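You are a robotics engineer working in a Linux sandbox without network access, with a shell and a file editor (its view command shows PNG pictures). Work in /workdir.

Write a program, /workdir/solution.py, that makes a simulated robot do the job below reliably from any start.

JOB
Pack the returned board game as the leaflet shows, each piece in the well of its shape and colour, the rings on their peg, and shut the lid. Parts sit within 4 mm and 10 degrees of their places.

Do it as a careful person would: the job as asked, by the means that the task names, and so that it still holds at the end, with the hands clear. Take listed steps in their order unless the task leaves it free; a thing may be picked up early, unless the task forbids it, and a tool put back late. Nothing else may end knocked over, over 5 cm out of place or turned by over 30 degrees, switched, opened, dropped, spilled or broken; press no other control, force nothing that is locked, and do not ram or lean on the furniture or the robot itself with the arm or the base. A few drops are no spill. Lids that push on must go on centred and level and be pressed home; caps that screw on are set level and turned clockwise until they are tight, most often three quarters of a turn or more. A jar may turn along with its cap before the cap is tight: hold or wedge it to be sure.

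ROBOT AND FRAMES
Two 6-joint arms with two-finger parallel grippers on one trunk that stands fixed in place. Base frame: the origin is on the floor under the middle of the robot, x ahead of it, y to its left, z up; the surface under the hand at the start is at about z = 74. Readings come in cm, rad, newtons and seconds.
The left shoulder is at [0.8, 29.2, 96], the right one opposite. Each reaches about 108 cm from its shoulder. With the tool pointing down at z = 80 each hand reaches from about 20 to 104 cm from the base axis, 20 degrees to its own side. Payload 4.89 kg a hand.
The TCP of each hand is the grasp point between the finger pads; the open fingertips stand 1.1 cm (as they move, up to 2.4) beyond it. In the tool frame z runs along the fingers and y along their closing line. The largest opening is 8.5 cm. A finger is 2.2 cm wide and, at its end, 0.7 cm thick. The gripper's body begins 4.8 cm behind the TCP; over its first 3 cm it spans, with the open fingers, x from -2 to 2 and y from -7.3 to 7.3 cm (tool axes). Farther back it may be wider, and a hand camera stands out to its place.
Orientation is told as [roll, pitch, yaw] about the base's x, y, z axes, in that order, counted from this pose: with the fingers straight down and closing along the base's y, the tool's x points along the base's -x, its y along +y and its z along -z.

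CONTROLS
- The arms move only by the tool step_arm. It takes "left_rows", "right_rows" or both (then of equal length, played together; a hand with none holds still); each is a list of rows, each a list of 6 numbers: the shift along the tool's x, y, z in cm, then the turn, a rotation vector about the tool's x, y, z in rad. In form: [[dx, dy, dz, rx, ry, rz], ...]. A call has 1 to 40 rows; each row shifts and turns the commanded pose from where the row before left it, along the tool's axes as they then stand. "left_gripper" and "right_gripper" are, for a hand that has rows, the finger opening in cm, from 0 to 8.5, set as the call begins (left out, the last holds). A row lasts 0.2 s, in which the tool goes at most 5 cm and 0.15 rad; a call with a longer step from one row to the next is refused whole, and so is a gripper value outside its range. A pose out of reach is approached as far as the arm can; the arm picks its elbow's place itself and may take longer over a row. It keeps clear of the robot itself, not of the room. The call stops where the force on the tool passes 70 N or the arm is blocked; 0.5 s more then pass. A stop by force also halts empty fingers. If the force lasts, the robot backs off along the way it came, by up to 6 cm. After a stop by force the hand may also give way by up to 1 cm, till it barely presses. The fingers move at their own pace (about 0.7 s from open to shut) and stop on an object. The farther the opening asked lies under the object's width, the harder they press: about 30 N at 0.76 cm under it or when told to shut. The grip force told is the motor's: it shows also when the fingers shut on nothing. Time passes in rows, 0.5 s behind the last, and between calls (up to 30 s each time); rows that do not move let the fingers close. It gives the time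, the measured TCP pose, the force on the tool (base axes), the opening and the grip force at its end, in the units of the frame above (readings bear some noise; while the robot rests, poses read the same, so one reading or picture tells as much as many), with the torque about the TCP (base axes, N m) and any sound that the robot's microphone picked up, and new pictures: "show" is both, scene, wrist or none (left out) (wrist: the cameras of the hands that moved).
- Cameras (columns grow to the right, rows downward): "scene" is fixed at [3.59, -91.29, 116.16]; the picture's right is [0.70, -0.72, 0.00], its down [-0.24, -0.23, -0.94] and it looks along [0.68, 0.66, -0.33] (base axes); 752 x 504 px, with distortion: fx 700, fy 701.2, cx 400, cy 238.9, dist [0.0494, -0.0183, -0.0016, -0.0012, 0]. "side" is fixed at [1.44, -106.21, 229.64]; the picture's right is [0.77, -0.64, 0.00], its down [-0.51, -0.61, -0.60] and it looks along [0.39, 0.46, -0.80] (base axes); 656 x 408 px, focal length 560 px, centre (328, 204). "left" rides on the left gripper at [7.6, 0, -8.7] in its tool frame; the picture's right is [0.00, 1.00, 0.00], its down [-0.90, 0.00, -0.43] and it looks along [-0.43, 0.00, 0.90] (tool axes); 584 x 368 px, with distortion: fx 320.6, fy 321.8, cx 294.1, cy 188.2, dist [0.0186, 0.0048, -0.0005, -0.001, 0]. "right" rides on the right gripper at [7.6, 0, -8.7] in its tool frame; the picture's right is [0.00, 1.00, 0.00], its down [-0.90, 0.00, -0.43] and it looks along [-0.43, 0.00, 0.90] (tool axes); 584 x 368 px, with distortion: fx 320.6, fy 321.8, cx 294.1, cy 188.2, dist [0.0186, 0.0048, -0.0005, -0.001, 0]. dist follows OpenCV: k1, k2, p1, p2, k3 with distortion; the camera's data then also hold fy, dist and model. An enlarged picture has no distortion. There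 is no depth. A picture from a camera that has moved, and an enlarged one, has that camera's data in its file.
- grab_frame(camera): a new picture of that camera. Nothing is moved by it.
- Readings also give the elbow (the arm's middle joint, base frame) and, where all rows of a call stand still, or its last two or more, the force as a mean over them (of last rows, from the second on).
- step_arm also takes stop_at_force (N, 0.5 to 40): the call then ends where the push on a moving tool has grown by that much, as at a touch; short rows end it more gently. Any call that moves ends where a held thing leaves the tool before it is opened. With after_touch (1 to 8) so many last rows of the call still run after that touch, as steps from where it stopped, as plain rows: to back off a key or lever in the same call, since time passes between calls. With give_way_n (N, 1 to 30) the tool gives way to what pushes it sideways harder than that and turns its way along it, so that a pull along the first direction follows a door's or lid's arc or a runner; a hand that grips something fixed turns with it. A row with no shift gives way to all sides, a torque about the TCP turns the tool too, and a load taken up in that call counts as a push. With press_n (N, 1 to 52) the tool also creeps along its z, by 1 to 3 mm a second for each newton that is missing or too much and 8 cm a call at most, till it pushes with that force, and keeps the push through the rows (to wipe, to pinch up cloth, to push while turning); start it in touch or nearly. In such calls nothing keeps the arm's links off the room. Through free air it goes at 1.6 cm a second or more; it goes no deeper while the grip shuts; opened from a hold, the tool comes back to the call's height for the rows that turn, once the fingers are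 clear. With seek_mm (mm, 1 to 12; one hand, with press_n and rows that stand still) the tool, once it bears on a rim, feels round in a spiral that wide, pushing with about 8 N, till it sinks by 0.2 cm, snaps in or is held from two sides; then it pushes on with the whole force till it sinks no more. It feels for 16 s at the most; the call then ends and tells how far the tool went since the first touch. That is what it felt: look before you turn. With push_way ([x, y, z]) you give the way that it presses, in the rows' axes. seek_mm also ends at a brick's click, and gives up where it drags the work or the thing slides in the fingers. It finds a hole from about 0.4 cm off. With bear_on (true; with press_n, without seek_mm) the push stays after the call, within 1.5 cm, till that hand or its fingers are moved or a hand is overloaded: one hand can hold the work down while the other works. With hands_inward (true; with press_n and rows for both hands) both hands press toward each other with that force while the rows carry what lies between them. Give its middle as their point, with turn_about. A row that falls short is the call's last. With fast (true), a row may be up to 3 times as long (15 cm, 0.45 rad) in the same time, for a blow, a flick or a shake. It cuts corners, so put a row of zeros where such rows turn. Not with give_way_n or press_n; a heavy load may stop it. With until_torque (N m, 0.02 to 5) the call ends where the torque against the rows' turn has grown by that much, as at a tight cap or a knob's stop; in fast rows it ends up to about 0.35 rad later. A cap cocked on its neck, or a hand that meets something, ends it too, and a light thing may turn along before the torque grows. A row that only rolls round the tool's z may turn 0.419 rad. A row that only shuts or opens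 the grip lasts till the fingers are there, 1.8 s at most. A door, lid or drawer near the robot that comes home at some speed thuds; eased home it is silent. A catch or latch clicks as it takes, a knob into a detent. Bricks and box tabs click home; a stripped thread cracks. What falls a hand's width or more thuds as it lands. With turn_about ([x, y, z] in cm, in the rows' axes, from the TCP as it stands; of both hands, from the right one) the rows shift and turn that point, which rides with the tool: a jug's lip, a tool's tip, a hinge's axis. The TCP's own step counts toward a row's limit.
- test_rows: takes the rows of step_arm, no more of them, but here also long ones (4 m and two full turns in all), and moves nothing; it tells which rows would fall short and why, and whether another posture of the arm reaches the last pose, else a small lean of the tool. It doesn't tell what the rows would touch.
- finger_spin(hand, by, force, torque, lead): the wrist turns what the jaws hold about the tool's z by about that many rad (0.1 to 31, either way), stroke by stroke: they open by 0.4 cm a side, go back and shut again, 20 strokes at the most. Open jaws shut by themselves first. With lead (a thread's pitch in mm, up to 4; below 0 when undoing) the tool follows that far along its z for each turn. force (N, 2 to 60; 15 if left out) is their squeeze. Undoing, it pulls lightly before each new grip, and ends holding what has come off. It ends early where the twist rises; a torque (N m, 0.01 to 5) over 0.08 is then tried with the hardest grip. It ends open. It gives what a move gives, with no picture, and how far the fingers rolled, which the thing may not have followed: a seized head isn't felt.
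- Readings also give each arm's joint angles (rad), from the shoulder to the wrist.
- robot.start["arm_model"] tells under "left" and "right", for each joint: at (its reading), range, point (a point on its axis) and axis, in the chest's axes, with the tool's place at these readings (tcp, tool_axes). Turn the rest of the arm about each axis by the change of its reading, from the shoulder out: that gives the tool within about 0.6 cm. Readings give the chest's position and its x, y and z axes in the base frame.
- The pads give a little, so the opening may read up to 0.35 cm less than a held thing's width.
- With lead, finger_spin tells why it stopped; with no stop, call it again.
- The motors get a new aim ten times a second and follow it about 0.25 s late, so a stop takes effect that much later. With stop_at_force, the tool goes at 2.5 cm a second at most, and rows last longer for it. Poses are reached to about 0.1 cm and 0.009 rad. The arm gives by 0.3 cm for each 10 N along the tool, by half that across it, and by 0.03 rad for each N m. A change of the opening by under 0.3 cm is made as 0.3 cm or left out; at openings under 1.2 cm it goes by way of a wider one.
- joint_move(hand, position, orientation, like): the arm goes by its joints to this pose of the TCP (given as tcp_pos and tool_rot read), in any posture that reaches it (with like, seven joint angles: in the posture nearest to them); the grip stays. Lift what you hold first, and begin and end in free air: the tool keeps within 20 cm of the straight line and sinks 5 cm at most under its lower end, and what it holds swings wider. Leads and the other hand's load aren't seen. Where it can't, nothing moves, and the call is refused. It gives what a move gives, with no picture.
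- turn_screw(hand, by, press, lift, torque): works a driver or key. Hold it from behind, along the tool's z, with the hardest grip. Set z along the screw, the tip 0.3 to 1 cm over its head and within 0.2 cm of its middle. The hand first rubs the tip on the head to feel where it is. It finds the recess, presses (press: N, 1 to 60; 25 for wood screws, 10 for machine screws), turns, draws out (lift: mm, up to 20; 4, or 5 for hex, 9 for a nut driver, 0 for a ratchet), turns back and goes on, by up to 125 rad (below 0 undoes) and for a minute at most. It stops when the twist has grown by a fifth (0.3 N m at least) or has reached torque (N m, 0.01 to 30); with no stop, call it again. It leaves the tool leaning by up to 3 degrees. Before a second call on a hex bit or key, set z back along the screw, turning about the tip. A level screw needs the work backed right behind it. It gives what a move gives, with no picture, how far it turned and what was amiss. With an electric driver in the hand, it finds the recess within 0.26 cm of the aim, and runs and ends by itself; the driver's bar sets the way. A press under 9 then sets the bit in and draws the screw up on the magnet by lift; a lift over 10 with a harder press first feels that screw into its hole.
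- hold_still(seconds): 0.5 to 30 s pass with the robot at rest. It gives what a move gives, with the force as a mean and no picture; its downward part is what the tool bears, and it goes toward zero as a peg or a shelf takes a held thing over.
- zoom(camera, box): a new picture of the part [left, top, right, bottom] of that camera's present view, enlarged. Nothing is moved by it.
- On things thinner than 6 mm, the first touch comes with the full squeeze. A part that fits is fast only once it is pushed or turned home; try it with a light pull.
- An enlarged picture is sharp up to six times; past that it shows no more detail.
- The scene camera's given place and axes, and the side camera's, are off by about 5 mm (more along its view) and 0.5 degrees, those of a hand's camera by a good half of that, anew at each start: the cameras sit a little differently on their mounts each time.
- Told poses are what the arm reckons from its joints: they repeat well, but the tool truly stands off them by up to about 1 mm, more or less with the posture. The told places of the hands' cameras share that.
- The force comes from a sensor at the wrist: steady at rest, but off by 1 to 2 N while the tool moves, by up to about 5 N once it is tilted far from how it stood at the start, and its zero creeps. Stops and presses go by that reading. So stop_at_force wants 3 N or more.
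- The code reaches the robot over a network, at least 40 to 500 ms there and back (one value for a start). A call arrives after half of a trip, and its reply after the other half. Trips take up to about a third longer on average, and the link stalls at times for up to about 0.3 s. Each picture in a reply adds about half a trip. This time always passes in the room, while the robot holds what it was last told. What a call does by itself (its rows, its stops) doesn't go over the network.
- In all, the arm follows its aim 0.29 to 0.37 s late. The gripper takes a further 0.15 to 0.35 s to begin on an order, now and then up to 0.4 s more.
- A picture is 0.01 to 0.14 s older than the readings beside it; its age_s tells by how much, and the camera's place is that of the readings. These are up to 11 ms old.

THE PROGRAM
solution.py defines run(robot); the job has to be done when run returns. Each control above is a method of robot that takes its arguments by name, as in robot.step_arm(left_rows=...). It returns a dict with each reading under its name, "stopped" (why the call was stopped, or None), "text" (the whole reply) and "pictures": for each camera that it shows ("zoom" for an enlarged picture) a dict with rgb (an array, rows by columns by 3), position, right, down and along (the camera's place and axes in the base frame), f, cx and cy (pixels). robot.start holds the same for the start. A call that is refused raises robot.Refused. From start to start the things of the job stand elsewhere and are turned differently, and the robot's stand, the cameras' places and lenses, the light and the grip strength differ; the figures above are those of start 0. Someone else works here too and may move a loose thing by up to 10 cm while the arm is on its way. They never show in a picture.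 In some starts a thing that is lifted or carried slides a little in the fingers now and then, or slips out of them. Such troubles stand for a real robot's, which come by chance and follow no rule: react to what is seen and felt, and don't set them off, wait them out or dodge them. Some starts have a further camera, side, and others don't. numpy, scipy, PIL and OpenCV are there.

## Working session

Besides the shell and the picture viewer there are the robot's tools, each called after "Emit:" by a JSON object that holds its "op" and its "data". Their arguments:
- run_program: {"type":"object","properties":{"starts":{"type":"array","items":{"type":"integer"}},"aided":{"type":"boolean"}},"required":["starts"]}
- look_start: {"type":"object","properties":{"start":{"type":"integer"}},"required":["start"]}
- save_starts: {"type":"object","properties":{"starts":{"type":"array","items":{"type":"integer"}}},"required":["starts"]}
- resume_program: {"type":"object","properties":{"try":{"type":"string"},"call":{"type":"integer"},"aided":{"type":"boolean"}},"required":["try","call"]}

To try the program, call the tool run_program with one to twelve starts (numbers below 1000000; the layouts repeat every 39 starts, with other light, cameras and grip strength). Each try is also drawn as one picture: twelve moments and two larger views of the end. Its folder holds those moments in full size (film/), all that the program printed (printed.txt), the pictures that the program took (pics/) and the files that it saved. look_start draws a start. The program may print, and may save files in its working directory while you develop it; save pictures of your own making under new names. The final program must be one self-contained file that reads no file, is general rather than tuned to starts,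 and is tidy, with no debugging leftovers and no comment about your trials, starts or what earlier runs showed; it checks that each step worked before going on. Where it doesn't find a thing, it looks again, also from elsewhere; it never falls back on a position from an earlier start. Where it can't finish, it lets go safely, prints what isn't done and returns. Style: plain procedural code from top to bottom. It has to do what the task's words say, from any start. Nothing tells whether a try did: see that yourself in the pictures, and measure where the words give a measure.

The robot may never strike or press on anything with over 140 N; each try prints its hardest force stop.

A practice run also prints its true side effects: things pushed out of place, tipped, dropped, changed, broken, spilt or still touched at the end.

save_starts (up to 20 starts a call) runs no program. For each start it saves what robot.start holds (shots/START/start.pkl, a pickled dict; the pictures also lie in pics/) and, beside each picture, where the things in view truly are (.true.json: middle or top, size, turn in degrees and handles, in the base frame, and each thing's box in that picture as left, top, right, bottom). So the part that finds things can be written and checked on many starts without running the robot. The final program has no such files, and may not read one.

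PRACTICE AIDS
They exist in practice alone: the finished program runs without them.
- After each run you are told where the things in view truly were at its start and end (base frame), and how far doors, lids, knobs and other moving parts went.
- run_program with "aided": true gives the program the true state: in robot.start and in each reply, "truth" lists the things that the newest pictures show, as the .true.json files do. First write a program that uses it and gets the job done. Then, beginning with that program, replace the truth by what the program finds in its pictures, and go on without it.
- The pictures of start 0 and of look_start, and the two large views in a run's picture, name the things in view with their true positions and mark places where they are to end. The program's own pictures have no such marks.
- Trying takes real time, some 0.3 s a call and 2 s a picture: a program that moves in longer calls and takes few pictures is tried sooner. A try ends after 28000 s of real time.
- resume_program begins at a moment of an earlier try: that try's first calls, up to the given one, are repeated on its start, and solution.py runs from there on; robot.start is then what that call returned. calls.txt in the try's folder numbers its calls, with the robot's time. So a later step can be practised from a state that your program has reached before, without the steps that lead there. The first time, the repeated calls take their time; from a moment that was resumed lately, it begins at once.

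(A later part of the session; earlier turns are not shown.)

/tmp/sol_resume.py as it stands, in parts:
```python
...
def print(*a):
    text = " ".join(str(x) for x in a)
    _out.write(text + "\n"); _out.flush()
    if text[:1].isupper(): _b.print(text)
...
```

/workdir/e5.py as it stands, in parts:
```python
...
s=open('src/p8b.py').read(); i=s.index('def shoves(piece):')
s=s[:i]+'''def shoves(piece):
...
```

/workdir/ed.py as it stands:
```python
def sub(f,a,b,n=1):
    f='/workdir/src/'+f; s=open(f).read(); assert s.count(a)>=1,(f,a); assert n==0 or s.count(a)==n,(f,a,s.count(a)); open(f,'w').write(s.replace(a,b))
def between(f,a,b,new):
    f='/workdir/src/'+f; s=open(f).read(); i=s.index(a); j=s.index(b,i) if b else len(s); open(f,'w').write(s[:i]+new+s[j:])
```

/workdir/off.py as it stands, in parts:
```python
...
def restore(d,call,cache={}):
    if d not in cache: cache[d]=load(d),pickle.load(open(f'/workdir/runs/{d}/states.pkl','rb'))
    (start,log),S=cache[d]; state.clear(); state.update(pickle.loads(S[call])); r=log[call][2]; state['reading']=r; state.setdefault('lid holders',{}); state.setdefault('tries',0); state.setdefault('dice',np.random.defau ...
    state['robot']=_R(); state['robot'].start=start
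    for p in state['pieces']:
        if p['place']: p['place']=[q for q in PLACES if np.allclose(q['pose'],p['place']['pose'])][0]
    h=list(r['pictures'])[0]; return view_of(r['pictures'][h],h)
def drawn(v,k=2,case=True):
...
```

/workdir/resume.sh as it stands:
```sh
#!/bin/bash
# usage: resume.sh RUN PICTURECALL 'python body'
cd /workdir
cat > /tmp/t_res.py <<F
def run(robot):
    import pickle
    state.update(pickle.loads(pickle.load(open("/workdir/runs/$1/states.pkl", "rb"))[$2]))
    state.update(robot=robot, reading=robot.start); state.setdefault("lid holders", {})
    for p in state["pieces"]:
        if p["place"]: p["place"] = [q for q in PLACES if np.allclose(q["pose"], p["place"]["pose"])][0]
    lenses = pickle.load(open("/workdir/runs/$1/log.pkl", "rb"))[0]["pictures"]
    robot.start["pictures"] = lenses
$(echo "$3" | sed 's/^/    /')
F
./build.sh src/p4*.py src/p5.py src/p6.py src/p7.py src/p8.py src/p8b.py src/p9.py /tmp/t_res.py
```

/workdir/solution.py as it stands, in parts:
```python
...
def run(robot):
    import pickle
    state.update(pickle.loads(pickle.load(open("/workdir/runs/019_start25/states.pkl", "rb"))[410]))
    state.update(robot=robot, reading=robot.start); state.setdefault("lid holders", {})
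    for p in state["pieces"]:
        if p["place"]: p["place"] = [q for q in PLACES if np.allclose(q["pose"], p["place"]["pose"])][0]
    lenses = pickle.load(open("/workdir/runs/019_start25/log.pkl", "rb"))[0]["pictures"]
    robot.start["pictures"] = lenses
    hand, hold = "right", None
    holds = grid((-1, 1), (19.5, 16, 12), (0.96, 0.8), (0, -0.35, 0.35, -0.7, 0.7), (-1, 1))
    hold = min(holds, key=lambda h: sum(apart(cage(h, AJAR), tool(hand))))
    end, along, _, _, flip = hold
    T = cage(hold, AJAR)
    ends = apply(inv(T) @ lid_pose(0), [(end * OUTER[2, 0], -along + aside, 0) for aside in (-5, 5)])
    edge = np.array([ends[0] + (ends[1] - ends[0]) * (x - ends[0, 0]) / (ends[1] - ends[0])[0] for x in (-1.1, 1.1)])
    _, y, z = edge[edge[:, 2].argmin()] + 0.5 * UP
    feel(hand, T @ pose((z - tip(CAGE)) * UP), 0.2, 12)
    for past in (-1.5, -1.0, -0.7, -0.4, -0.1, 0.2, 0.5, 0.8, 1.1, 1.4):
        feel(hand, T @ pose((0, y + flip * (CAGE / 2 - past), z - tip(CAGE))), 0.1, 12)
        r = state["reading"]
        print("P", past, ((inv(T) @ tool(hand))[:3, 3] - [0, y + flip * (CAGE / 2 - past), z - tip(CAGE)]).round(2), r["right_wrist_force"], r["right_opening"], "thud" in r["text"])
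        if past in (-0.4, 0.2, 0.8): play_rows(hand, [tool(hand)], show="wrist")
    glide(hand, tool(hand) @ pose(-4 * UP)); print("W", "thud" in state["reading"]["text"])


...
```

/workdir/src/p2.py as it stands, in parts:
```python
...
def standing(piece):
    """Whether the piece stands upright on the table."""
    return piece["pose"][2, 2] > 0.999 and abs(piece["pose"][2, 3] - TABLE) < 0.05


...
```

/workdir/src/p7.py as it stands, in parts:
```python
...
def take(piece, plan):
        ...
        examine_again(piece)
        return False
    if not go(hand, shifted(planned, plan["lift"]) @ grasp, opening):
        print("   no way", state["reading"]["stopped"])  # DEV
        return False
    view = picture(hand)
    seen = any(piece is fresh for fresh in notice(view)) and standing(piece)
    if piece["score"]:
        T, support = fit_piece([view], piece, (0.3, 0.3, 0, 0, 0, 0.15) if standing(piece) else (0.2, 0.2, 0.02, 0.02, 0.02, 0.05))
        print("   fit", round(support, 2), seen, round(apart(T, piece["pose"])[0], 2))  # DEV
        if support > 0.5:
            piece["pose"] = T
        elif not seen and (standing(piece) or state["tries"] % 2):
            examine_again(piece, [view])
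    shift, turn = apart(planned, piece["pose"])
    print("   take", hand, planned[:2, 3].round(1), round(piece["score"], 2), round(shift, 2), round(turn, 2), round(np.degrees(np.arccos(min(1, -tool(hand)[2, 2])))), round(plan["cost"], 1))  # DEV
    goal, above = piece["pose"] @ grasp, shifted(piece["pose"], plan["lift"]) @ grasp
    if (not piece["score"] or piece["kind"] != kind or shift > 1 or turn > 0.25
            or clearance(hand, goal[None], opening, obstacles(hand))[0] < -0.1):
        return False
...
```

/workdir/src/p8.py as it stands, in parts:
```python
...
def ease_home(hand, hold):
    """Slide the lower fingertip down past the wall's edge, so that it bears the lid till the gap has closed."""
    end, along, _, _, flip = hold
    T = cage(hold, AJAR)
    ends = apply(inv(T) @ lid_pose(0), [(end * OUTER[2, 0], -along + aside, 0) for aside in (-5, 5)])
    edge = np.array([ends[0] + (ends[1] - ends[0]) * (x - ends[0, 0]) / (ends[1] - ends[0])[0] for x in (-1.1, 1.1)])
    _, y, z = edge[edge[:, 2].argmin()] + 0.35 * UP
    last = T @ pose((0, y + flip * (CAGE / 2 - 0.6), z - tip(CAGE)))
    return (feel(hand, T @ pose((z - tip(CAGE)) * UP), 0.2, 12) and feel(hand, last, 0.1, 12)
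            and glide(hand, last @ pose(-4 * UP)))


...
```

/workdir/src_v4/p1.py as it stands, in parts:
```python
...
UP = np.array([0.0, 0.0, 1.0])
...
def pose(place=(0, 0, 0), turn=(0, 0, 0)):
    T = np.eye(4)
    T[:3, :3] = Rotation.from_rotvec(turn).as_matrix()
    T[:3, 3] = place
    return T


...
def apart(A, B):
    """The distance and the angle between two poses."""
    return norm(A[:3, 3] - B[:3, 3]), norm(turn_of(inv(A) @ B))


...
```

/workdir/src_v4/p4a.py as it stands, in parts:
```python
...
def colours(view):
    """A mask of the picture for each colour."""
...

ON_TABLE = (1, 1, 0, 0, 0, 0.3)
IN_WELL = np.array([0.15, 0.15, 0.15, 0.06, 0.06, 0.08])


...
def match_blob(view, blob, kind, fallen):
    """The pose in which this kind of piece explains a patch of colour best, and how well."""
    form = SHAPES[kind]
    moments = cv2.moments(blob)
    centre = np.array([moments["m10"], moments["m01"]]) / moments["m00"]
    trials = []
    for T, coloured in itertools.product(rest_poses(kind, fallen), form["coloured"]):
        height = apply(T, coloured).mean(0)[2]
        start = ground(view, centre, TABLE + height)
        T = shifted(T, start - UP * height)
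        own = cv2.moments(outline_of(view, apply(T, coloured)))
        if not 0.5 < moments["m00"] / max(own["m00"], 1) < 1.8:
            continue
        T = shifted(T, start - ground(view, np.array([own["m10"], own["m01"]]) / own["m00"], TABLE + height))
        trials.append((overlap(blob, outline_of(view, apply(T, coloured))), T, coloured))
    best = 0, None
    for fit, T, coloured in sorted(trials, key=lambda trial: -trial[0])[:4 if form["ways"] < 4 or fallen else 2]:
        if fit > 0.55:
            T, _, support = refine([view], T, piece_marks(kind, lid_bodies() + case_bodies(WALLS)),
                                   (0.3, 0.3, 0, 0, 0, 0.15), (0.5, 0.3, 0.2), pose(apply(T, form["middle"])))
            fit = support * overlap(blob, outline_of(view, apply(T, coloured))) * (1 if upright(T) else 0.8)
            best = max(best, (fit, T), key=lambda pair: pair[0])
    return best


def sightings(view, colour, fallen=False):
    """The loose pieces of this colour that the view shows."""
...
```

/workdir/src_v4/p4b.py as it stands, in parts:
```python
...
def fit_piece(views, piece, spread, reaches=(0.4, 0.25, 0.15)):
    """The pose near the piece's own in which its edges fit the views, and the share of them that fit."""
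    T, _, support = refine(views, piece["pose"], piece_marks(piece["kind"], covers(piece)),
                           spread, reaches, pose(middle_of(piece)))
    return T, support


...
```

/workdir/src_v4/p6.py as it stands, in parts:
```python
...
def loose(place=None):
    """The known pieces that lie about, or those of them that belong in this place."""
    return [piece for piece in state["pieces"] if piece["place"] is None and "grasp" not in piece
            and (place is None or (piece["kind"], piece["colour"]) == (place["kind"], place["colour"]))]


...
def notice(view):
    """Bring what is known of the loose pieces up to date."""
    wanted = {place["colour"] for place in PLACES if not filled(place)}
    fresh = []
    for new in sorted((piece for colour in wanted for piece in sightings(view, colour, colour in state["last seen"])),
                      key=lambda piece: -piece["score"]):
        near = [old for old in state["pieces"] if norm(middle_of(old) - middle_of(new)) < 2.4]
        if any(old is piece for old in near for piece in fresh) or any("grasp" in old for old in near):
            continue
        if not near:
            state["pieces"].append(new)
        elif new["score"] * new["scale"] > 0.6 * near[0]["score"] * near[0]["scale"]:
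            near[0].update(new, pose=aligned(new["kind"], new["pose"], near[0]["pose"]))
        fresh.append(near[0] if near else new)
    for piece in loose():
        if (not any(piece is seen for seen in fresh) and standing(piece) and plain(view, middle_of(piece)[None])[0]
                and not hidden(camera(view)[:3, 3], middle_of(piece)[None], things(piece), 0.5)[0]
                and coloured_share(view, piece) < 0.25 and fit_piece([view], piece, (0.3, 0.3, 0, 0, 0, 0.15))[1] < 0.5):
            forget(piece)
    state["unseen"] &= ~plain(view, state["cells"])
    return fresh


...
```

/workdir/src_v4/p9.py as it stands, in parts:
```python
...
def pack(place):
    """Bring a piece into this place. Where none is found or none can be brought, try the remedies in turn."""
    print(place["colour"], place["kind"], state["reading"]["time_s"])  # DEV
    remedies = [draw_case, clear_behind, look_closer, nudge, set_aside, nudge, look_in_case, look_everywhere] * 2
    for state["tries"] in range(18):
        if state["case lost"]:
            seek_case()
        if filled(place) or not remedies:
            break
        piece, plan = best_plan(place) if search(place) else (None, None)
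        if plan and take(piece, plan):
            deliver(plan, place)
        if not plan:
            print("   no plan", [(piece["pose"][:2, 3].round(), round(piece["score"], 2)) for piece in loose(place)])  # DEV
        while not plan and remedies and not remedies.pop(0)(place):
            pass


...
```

View /workdir/v/a.png

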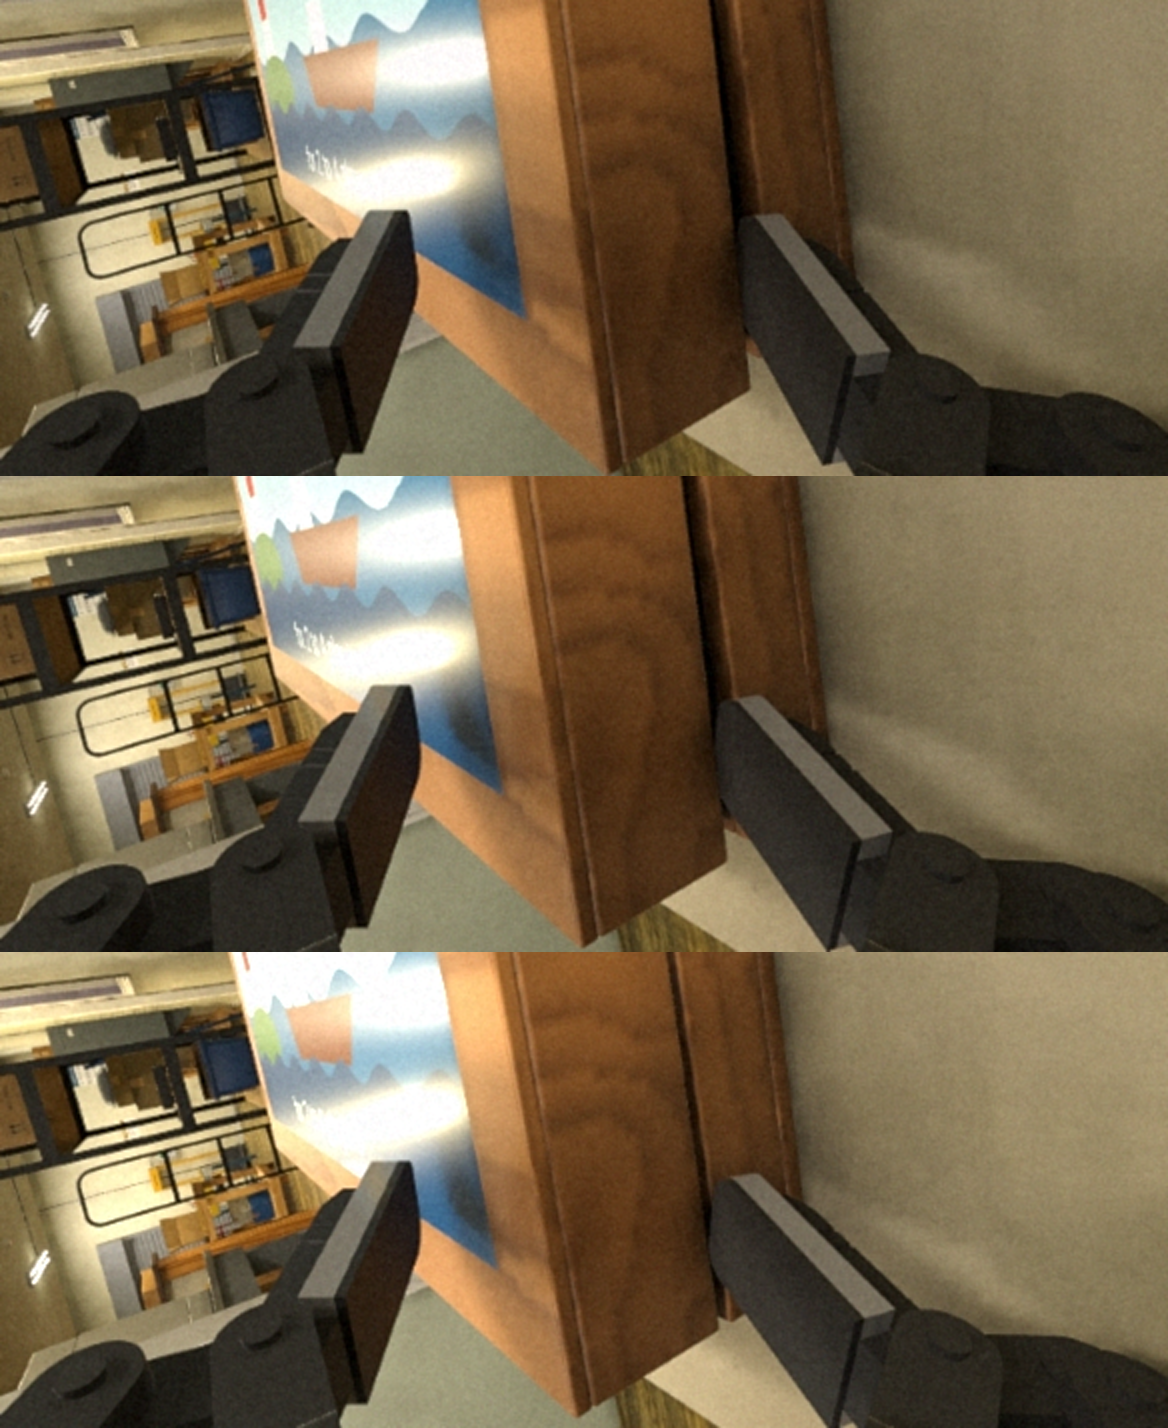

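```bash
cd /workdir && sed -i 's/for past in (-1.5, -1.0, -0.7, -0.4, -0.1, 0.2, 0.5, 0.8, 1.1, 1.4)/for past in (-1.5, -1.0, -0.7, -0.5, -0.3, -0.1, 0.1, 0.3, 0.5, 0.8)/; s/past in (-0.4, 0.2, 0.8)/past in ()/' /tmp/body.txt; ./resume.sh 019_start25 410 "$(sed 's/OVER/0.08/' /tmp/body.txt)"
```

```text
(no output)
```

Emit:
{"op": "resume_program", "data": {"try": "019_start25", "call": 411}}

```text
start 25: the program ran to its end; ended at 1028 s after 12 calls; force stops 0; side effects: none; picture: runs/022_start25/film.png
truly, at the start (base frame, cm): wooden game case middle [68.9, 5.7, 76.2], turned -92.0 degrees; purple card pack middle [70.2, 42.4, 76.1], turned 36.0 degrees; teal card pack middle [94.0, -17.6, 76.1], turned 76.0 degrees; white die middle [59.8, 47.4, 74.9], turned 80.0 degrees; white die middle [73.3, 56.1, 74.9], turned -13.0 degrees; red boat middle [64.6, 54.5, 75.3], turned 4.0 degrees; blue boat middle [68.1, -26.0, 75.3], turned 73.0 degrees; green boat middle [77.4, 37.4, 75.3], turned -111.0 degrees; yellow boat middle [67.0, -43.6, 75.3], turned -143.0 degrees; island tile middle [58.9, 28.6, 74.9], turned -3.0 degrees; island tile middle [58.8, -25.0, 74.9], turned -8.0 degrees; island tile middle [83.8, 43.4, 74.9], turned 117.0 degrees; life ring middle [61.3, 36.4, 74.5], turned 89.0 degrees; life ring middle [91.4, 46.1, 74.5], turned 92.0 degrees; life ring middle [70.8, -34.7, 74.5], turned -114.0 degrees; sand timer middle [81.8, -29.4, 76.2], turned 51.0 degrees
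truly, at the end (base frame, cm): wooden game case middle [68.9, 5.7, 76.2], turned -92.0 degrees; purple card pack middle [62.0, 17.0, 76.7], turned 90.0 degrees; red boat middle [67.1, 17.2, 75.9], turned -91.0 degrees; game case lid middle [68.8, 5.7, 79.5], turned to -0.0 degrees (shut 0.0, open 115.0)
truly, parts that move: game case lid turns from 0 (shut) to 115 (open) degrees: 8.2 at the start, -0 to 8.4 on the way, -0 at the end
P -1.5 [-0.1  -0.01 -0.07] [-0.6, 1.4, -0.3] 7.08 False
P -1.0 [-0.03 -0.04  0.02] [0.1, 1.4, -0.5] 7.08 False
P -0.7 [ 0.01 -0.06  0.  ] [0.3, 2.0, 2.1] 7.04 False
P -0.5 [ 0.03 -0.   -0.04] [0.5, 1.8, 1.9] 7.08 False
P -0.3 [-0.01  0.07 -0.01] [-0.4, 1.1, 2.4] 7.08 False
P -0.1 [ 0.05 -0.    0.02] [0.8, 0.6, 2.7] 7.08 False
P 0.1 [-0.07 -0.06  0.01] [-0.3, 2.0, 0.5] 7.04 False
P 0.3 [ 0.04  0.03 -0.03] [-0.3, 1.5, 0.6] 7.04 False
P 0.5 [-0.01  0.06 -0.01] [0.1, 1.6, 0.6] 7.04 False
P 0.8 [-0.02  0.02  0.  ] [-0.4, 1.8, 0.9] 7.04 False
W False
Took 36 s real, 12 calls
```

```bash
cd /workdir && python3 - <<'E'
from ed import *
sub('p8.py',"+ 0.35 * UP\n","+ 0.05 * UP\n")
E
tail -22 runs/019_start11/dev.txt | cut -c1-150; cat > a2.py <<'E'
from off import *
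import re
d='019_start11'
calls=[int(x) for x in re.findall(r'picture at call (\d+)',open(f'runs/{d}/dev.txt').read())]
ims=[]
for c in (calls[-7],calls[-1]):
    v=restore(d,c)
    p=[p for p in loose() if p['colour']=='red']
    print(c,[(q['pose'][:3,3],q['score'],q['scale']) for q in p], [(s['kind'],s['score'],s['pose'][:3,3]) for s in sightings(v,'red')], [(s['kind'],s['score'],s['pose'][:3,3]) for s in sightings(v,'red',True)])
    if p: print(fit_piece([v],p[0],(0.3,0.3,0,0,0,0.15)))
    m=colours(v)
    im=drawn(v,2); ims.append(np.hstack([im,cv2.resize(np.uint8(np.dstack([m['table']*120,m['table']*120,np.maximum(m['table']*120,m['red']*255)])),None,fx=2,fy=2,interpolation=cv2.INTER_NEAREST)]))
cv2.imwrite('v/a.png',np.vstack(ims))
E
OMP_NUM_THREADS=1 python3 a2.py
```

```text
   entry [-0.02 -0.01  1.12]
   down stopped in row 11 [-0.03  0.04 -0.05]
  [picture at call 842, t 2533.2]
   case 184 0.92 [0.03 0.02] 0.92
   seated 0.91 [-0.01  0.02 -0.01] island
red beacon 2533.2
  [picture at call 846, t 2551.1]
   fit 0.43 False 0.03
  [picture at call 848, t 2557.5]
  [picture at call 850, t 2564.4]
  [picture at call 852, t 2570.0]
   examine beacon red 4 0.76 [ 7.3 37.5  2.1] 0
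  [picture at call 854, t 2578.3]
  [picture at call 856, t 2582.8]
   examine beacon red 6 0.79 [ 7.3 37.5  2.1] 0
   take right [ 89.7 -53.2] 0 0.0 0.0 51 3.2
  [picture at call 858, t 2591.0]
   fit 0.45 False 0.04
  [picture at call 860, t 2596.6]
  [picture at call 862, t 2601.5]
CRASH budget
Took 2601 s real, 863 calls
850 [] [('beacon', np.float64(0.7543218084248856), array([ 89.65, -53.16,  74.  ]))] [('beacon', np.float64(0.7543218084248856), array([ 89.65, -53.16,  74.  ]))]
862 [] [('beacon', np.float64(0.7257867572387747), array([ 89.66, -53.18,  74.  ]))] [('beacon', np.float64(0.7257867572387747), array([ 89.66, -53.18,  74.  ]))]
```

View /workdir/v/a.png

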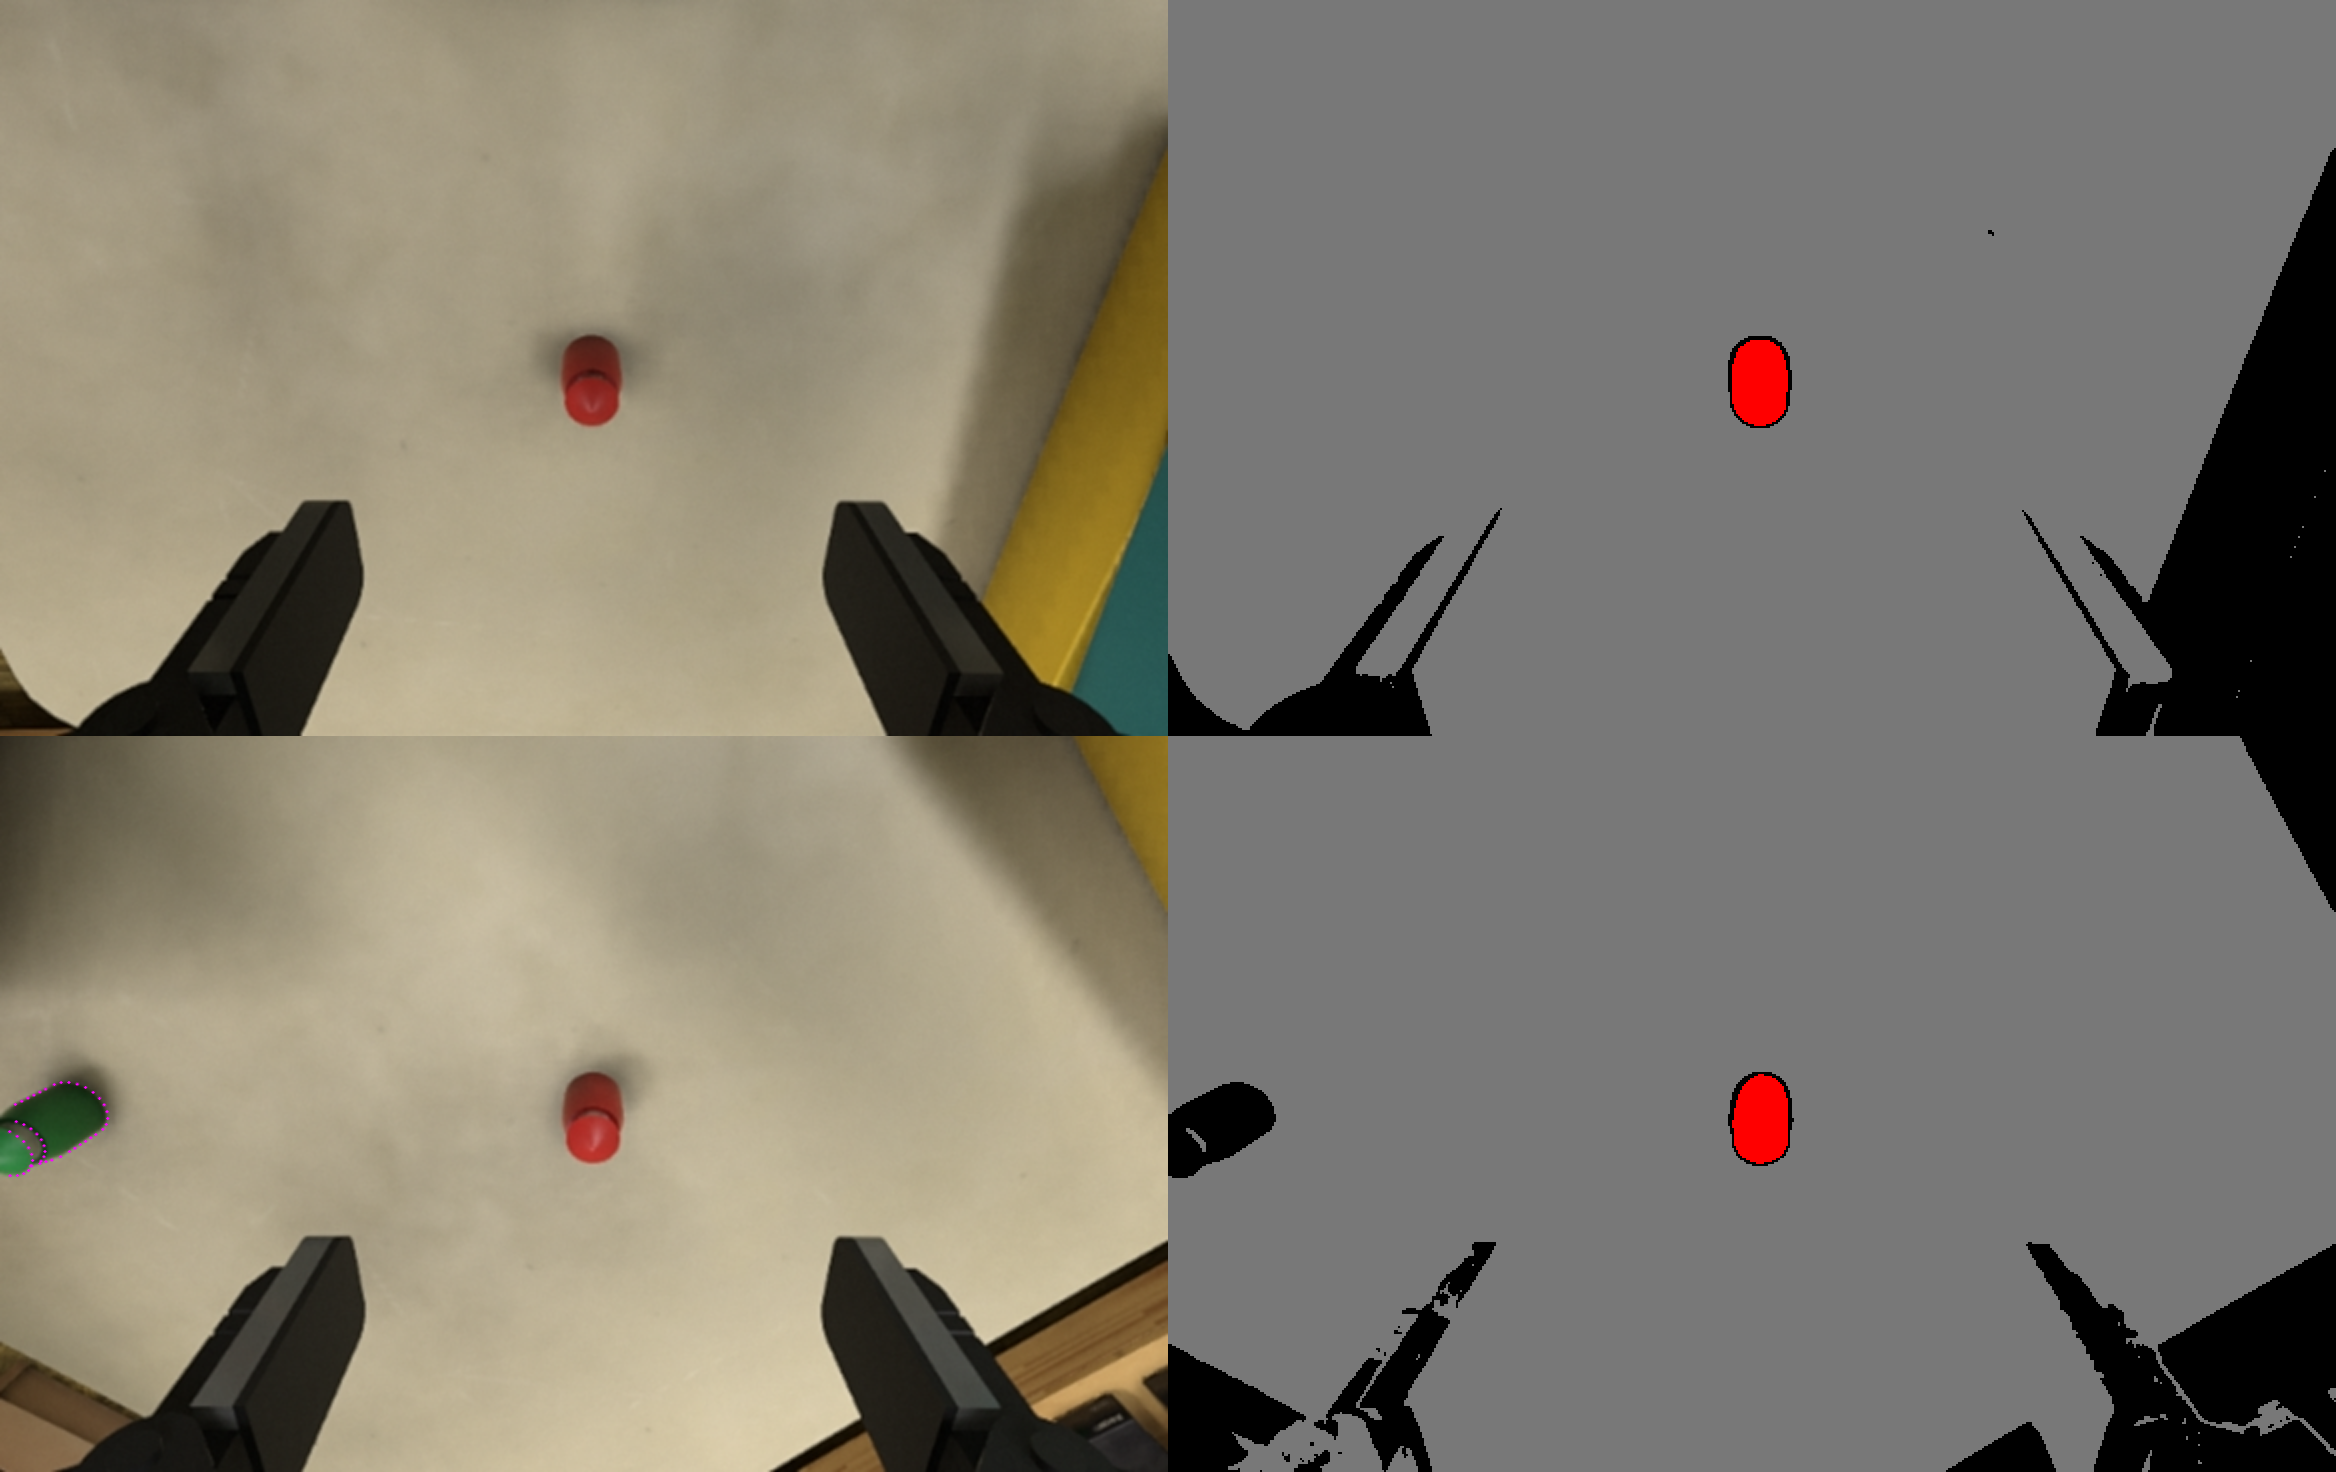

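```bash
cd /workdir && sed -i 's/for c in (calls\[-7\],calls\[-1\])/for c in (846,858)/; s/im=drawn(v,2); ims.append.*/ims.append(np.hstack([drawn(v,2)[150:,250:950],bgr(v,2)[150:,250:950]]))/' a2.py; OMP_NUM_THREADS=1 python3 a2.py; grep -h "   fit .* False" runs/019_*/dev.txt runs/017_*/dev.txt | awk '{print $2}' | sort -n | head -30 | tr '\n' ' '
```

```text
846 [(array([ 89.67, -53.18,  74.  ]), np.float64(0.8457543666155497), np.float64(16.155607583859634))] [] []
(array([[  1.  ,  -0.05,   0.  ,  89.65],
       [  0.05,   1.  ,   0.  , -53.19],
       [  0.  ,   0.  ,   1.  ,  74.  ],
       [  0.  ,   0.  ,   0.  ,   1.  ]]), np.float64(0.4347826086956522))
858 [(array([ 89.68, -53.17,  74.  ]), np.float64(0.7870682449975922), 10)] [] []
(array([[  0.29,   0.96,   0.  ,  89.64],
       [ -0.96,   0.29,   0.  , -53.19],
       [  0.  ,   0.  ,   1.  ,  74.  ],
       [  0.  ,   0.  ,   0.  ,   1.  ]]), np.float64(0.4528985507246377))
0.0 0.0 0.19 0.38 0.43 0.45 0.58 0.6 0.6 0.62 0.64 0.65 0.66 0.67 0.68 0.7 0.7 0.7 0.71 0.73 0.76 0.76 0.78 0.82 0.82 0.85 0.87 0.9 0.91 0.91 
```

View /workdir/v/a.png

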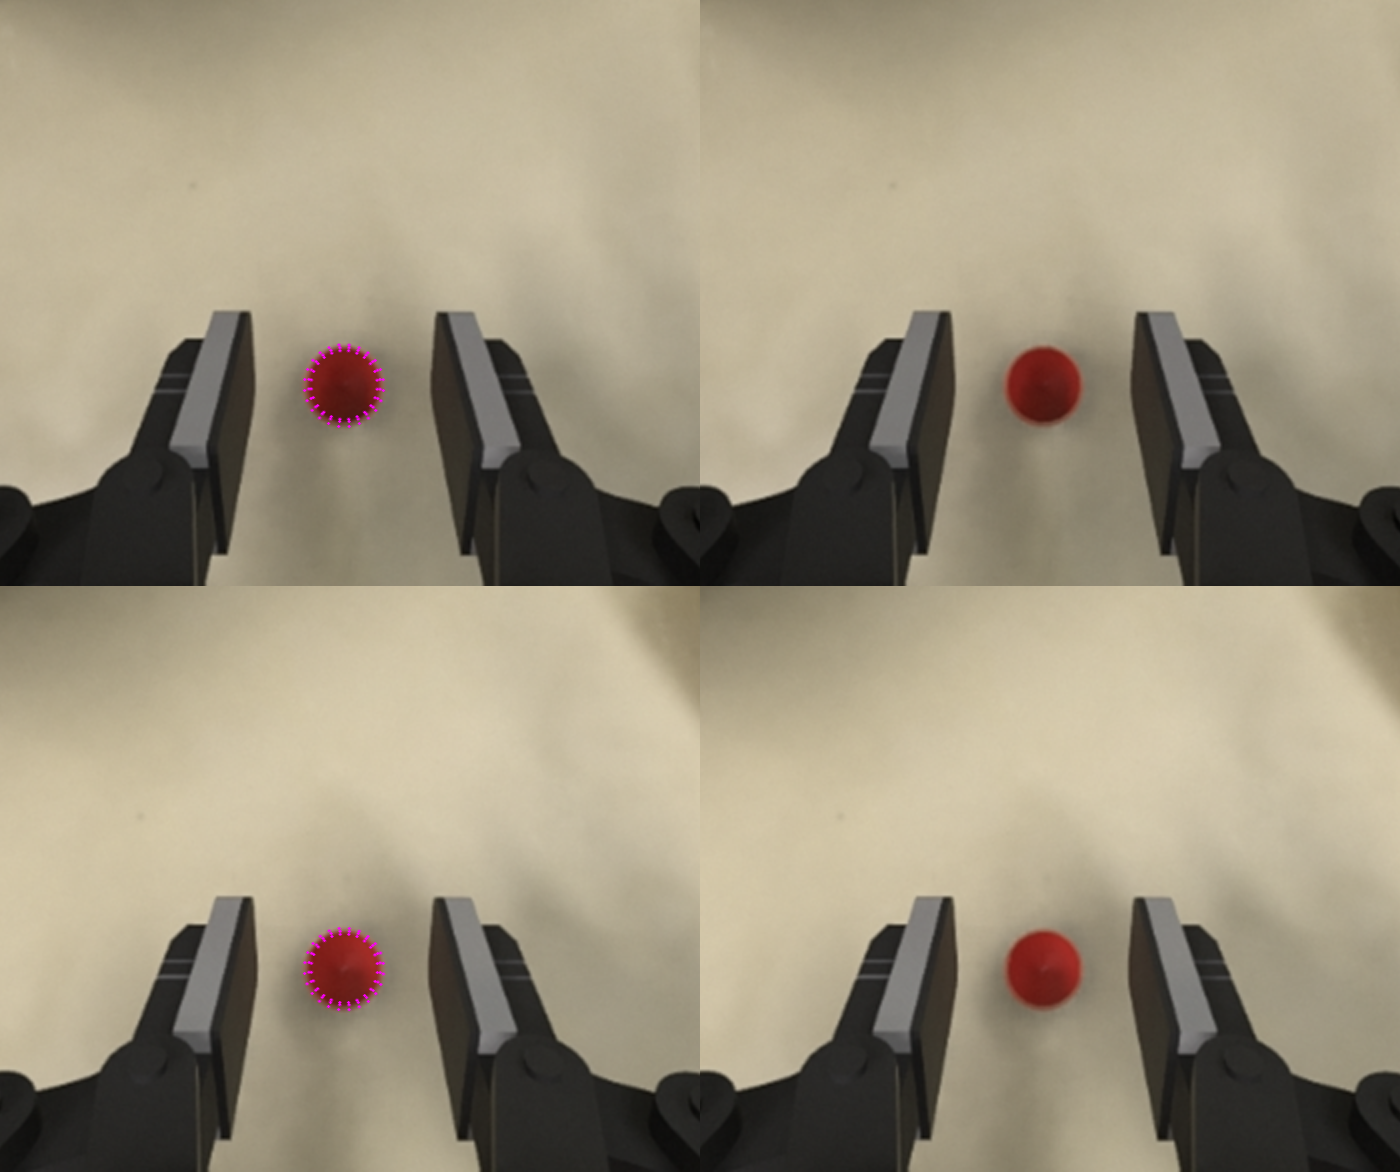

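```bash
cd /workdir && python3 - <<'E'
from ed import *
sub('p7.py','''        T, support = fit_piece([view], piece, (0.3, 0.3, 0, 0, 0, 0.15) if standing(piece) else (0.2, 0.2, 0.02, 0.02, 0.02, 0.05))
''','''        T, support = fit_piece([view], piece, STANDING if standing(piece) else (0.2, 0.2, 0.02, 0.02, 0.02, 0.05))
''')
sub('p7.py',"        if support > 0.5:\n            piece[\"pose\"] = T","        if support > (0.35 if apart(T, piece[\"pose\"])[0] < 0.1 else 0.5):\n            piece[\"pose\"] = T")
sub('p4a.py',"ON_TABLE = (1, 1, 0, 0, 0, 0.3)\n","ON_TABLE = (1, 1, 0, 0, 0, 0.3)\nSTANDING = (0.3, 0.3, 0, 0, 0, 0.15)\n")
sub('p4a.py',"(0.3, 0.3, 0, 0, 0, 0.15), (0.5, 0.3, 0.2), pose(","STANDING, (0.5, 0.3, 0.2), pose(")
sub('p6.py',"fit_piece([view], piece, (0.3, 0.3, 0, 0, 0, 0.15))[1]","fit_piece([view], piece, STANDING)[1]")
E
cat > fin.sh <<'E'
#!/bin/bash
cd /workdir; cat src/p1.py src/p2.py src/p3.py src/p4a.py src/p4b.py src/p5.py src/p6.py src/p7.py src/p8.py src/p8b.py src/p9.py | grep -v '# DEV$' > ${1:-solution.py}; python3 -m py_compile ${1:-solution.py}
E
chmod +x fin.sh; cat > lint.py <<'E'
import ast,sys,re,builtins
src=open(sys.argv[1]).read(); tree=ast.parse(src)
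loads={n.id for n in ast.walk(tree) if isinstance(n,ast.Name) and isinstance(n.ctx,ast.Load)}
tops=set()
for n in tree.body:
    names=[n.name] if isinstance(n,ast.FunctionDef) else [(a.asname or a.name) for a in n.names] if isinstance(n,(ast.Import,ast.ImportFrom)) else [x.id for x in ast.walk(n) if isinstance(x,ast.Name) and isinstance(x.ctx,ast.Store)]
    tops|=set(names)
    for k in names:
        if k not in loads and k not in('run','_'): print('unused top',k)
for f in ast.walk(tree):
    if isinstance(f,ast.FunctionDef):
        L={n.id for n in ast.walk(f) if isinstance(n,ast.Name) and isinstance(n.ctx,ast.Load)}
        S={n.id for n in ast.walk(f) if isinstance(n,ast.Name) and isinstance(n.ctx,ast.Store)}|{a.arg for n in ast.walk(f) if isinstance(n,ast.arguments) for a in n.args+[x for x in (n.vararg,n.kwarg) if x]}|{n.name for n in ast.walk(f) if isinstance(n,ast.FunctionDef) and n is not f}
        for k in S-L-{'_'}: print('unused local',f.name,k)
        if f in tree.body:
            for k in L-S-tops-set(dir(builtins)): print('UNDEFINED',f.name,k)
            sh=[k for k in S&{n.name for n in tree.body if isinstance(n,ast.FunctionDef)}]
            if sh: print('shadows',f.name,sh)
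L=src.split('\n')
for i,l in enumerate(L):
    if len(l)>120: print('long',i+1,len(l),l.strip()[:60])
    if (l.startswith('def ') or l.startswith('@') or l.startswith('# ---')) and i>2 and not L[i-1].startswith('@') and not (L[i-1]=='' and (L[i-2]=='' or L[i-2].startswith('# ---'))): print('blank',i+1,l[:40])
print(len(L),'lines')
E
./fin.sh /tmp/fin.py; python3 lint.py /tmp/fin.py
```

```text
Sorry: IndentationError: expected an indented block after 'if' statement on line 2010 (fin.py, line 2011)Traceback (most recent call last):
  File "/workdir/lint.py", line 2, in <module>
    src=open(sys.argv[1]).read(); tree=ast.parse(src)
                                       ~~~~~~~~~^^^^^
    return compile(source, filename, mode, flags,
                   _feature_version=feature_version, optimize=optimize)
  File "<unknown>", line 2011
    while not plan and remedies and not remedies.pop(0)(place):
    ^^^^^
IndentationError: expected an indented block after 'if' statement on line 2010
```

```bash
cd /workdir && python3 - <<'E'
from ed import *
sub('p9.py','        if not plan:\n            print("   no plan"','        if not plan:  # DEV\n            print("   no plan"')
E
./fin.sh /tmp/fin.py; python3 lint.py /tmp/fin.py; N=12 python3 odd.py 019_start34 019_start28 019_start27 019_start22 2>&1 | cut -c1-150 | head -120
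```

```text
shadows grown ['side']
shadows gripper ['span']
shadows view_of ['picture']
shadows find_scenery ['foot']
unused local survey support
blank 17 # --------------------------------------
long 206 121 [(a, 2.42 if a % 60 else 2.75, (0, 0, 3.9), 1.2, 0 if a % 60
long 489 124 eased = np.minimum(gaps[0] + 0.05 * (1 - 3 * min(gaps[0], 0)
long 554 121 told[:3, :3] = Rotation.from_matrix(np.transpose([picture[ax
long 630 123 masks["light"] = masks["grey"] & (white > 1.3 * cv2.medianBl
blank 1075 # --------------------------------------
long 1147 128 found += [{"hand": hand, "grasp": grasp, "width": width, "op
long 1221 122 as_it_is = [T @ shifted(piece["pose"], -middle_of(piece) * [
long 1251 132 return [place for place in PLACES if not filled(place) and (
long 1775 126 merit = sum(supposing(scene, lambda: min(len(picks(piece)), 
long 1788 126 stuck = supposing({"lid": state["open"], "lid holders": {}},
long 1789 124 plans = ((piece, wanted, relay(piece, picks(piece), wanted))
long 1902 122 gains = [supposing({"pieces": [kept for kept in state["piece
long 1922 124 lengths = list(itertools.takewhile(lambda length: sunk(thing
long 1936 121 """The best way to make this move with the shut fingertips: 
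long 2021 123 if not covered and sum(len(piece_marks(piece["kind"], covers
2046 lines
== 019_start22
  19 stack 0.82 [113.5 -43.5] [113.6 -43.4] 0.05 
  80 load 0.5 0.88 [-0.05 -0.04 0.61] [-0. 0.01 -0. ] #purple card pack 227.0
 144 no plan [(([95., 18.]), (0.54))] #green boat 407.7
 144 behind 2 285 ((11.845612971263416), 'right', ([ 1. , 19.5 , 0.96, -0.35, 1. ])) 
 149 ajar 0.68 0.13 
 161 relayed [74. 20. 74.1] 1.0 
 172 raised 114.3 114.3 0.0 
 208 no plan [(([101., -23.]), (0.77))] #black sand timer 621.9
 208 behind 1 50 ((9.393337103510754), 'left', ([-1. , 19.5 , 0.96, 0.35, 1. ])) 
 213 ajar 0.24 0.09 
 224 relayed [ 72.1 -28. 74. ] 1.0 
 234 raised 114.3 114.3 0.0 
 265 down r 7 [ 0.07 -0.01 3.48] #orange ring 792.4
== 019_start27
  19 stack 0.9 [118. -43.5] [118.5 -43.4] 0.05 
  67 load 0.73 0.89 [ 0.07 -0. -0.56] [ 0. -0. 0.] #white die 177.8
  67 down r 7 [-0.04 0. 0.58] 
  73 load 0.91 1.09 [-0.1 -0. 0.64] [-0. -0.02 -0. ] 
 103 <call 108: r 8 (right hand): the held thing left the tool; the commanded pose is now the> #teal card pack 291.5
 103 The teal card pack slipped out of the fingers. 
 103 at [ 96.5 -24.2 80.3] [25. 13.3 6.3] 318.7 
 119 case 56 0.88 [-0.3 -0.13] 0.88 
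 119 examine card pack teal 4 0.75 [24.8 13.6 2.2] 0 
 124 examine card pack teal 6 0.73 [24.8 13.6 2.2] 0 
 210 load 0.56 0.99 [-0.16 -0.02 0.55] [0. 0.02 0. ] #yellow boat 585.4
 239 <call 245: r 12 (right hand): the held thing left the tool; the commanded pose is now th> #orange ring 680.3
 239 The orange ring slipped out of the fingers. 
== 019_start28
  19 stack 0.85 [108.5 -38.5] [108.6 -38.5] 0.05 
  35 18 pieces 
  66 load 0.79 0.91 [ 0.12 -0. -0.36] [ 0. -0.02 -0. ] #white die 198.1
  66 down r 9 [ 0.03 -0.02 0.4 ] 
 240 no plan [(([101., -18.]), (0.79))] #orange ring 705.0
 240 behind 1 268 ((12.838349952326963), 'left', ([-1. , 19.5 , 0.96, 0.35, 1. ])) 
 245 ajar 0.68 0.09 
 250 <call 256: r 6 (right hand): the held thing left the tool; the commanded pose is now the> 
 250 The orange ring slipped out of the fingers. 
 250 at [100.1 -18.2 80.3] [19.7 26.7 6.3] 781.6 
 268 examine ring orange 4 1.08 [18.6 24.5 0.5] 0 
 272 examine ring orange 6 1.06 [18.6 24.5 0.5] 0 
 282 relayed [ 64.1 -21.9 74. ] 1.0 
== 019_start34
  19 stack 0.75 [108. -58.5] [108.5 -58.4] 0.06 
  44 load 0.73 0.88 [-0.02 0.04 0.35] [-0. -0.04 0. ] #white die 128.4
  47 load 0.57 1.06 [ 0.28 0.1 -0.32] [-0. -0.03 0. ] 
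  55 <call 60: r 6 (right hand): the held thing left the tool; the commanded pose is now the> #white die 174.2
  55 The white die slipped out of the fingers. 
  55 at [76.3 19.3 80. ] [36.9 5.6 6. ] 192.1 
  73 examine die white 4 0.57 [34.4 6.4 1. ] 0 
  77 examine die white 6 0.47 [34.5 6.4 1. ] 0 
  81 <call 87: r 19 (right hand): the held thing left the tool; the commanded pose is now th> 
  81 The white die slipped out of the fingers. 
  81 at [89.7 -5.7 80.1] [11.6 -7.3 6.1] 299.6 
  99 examine die white 4 0.78 [14.8 -4.7 1.5] 1 
 104 examine die white 6 0.69 [14.8 -4.8 1.5] 2 
```

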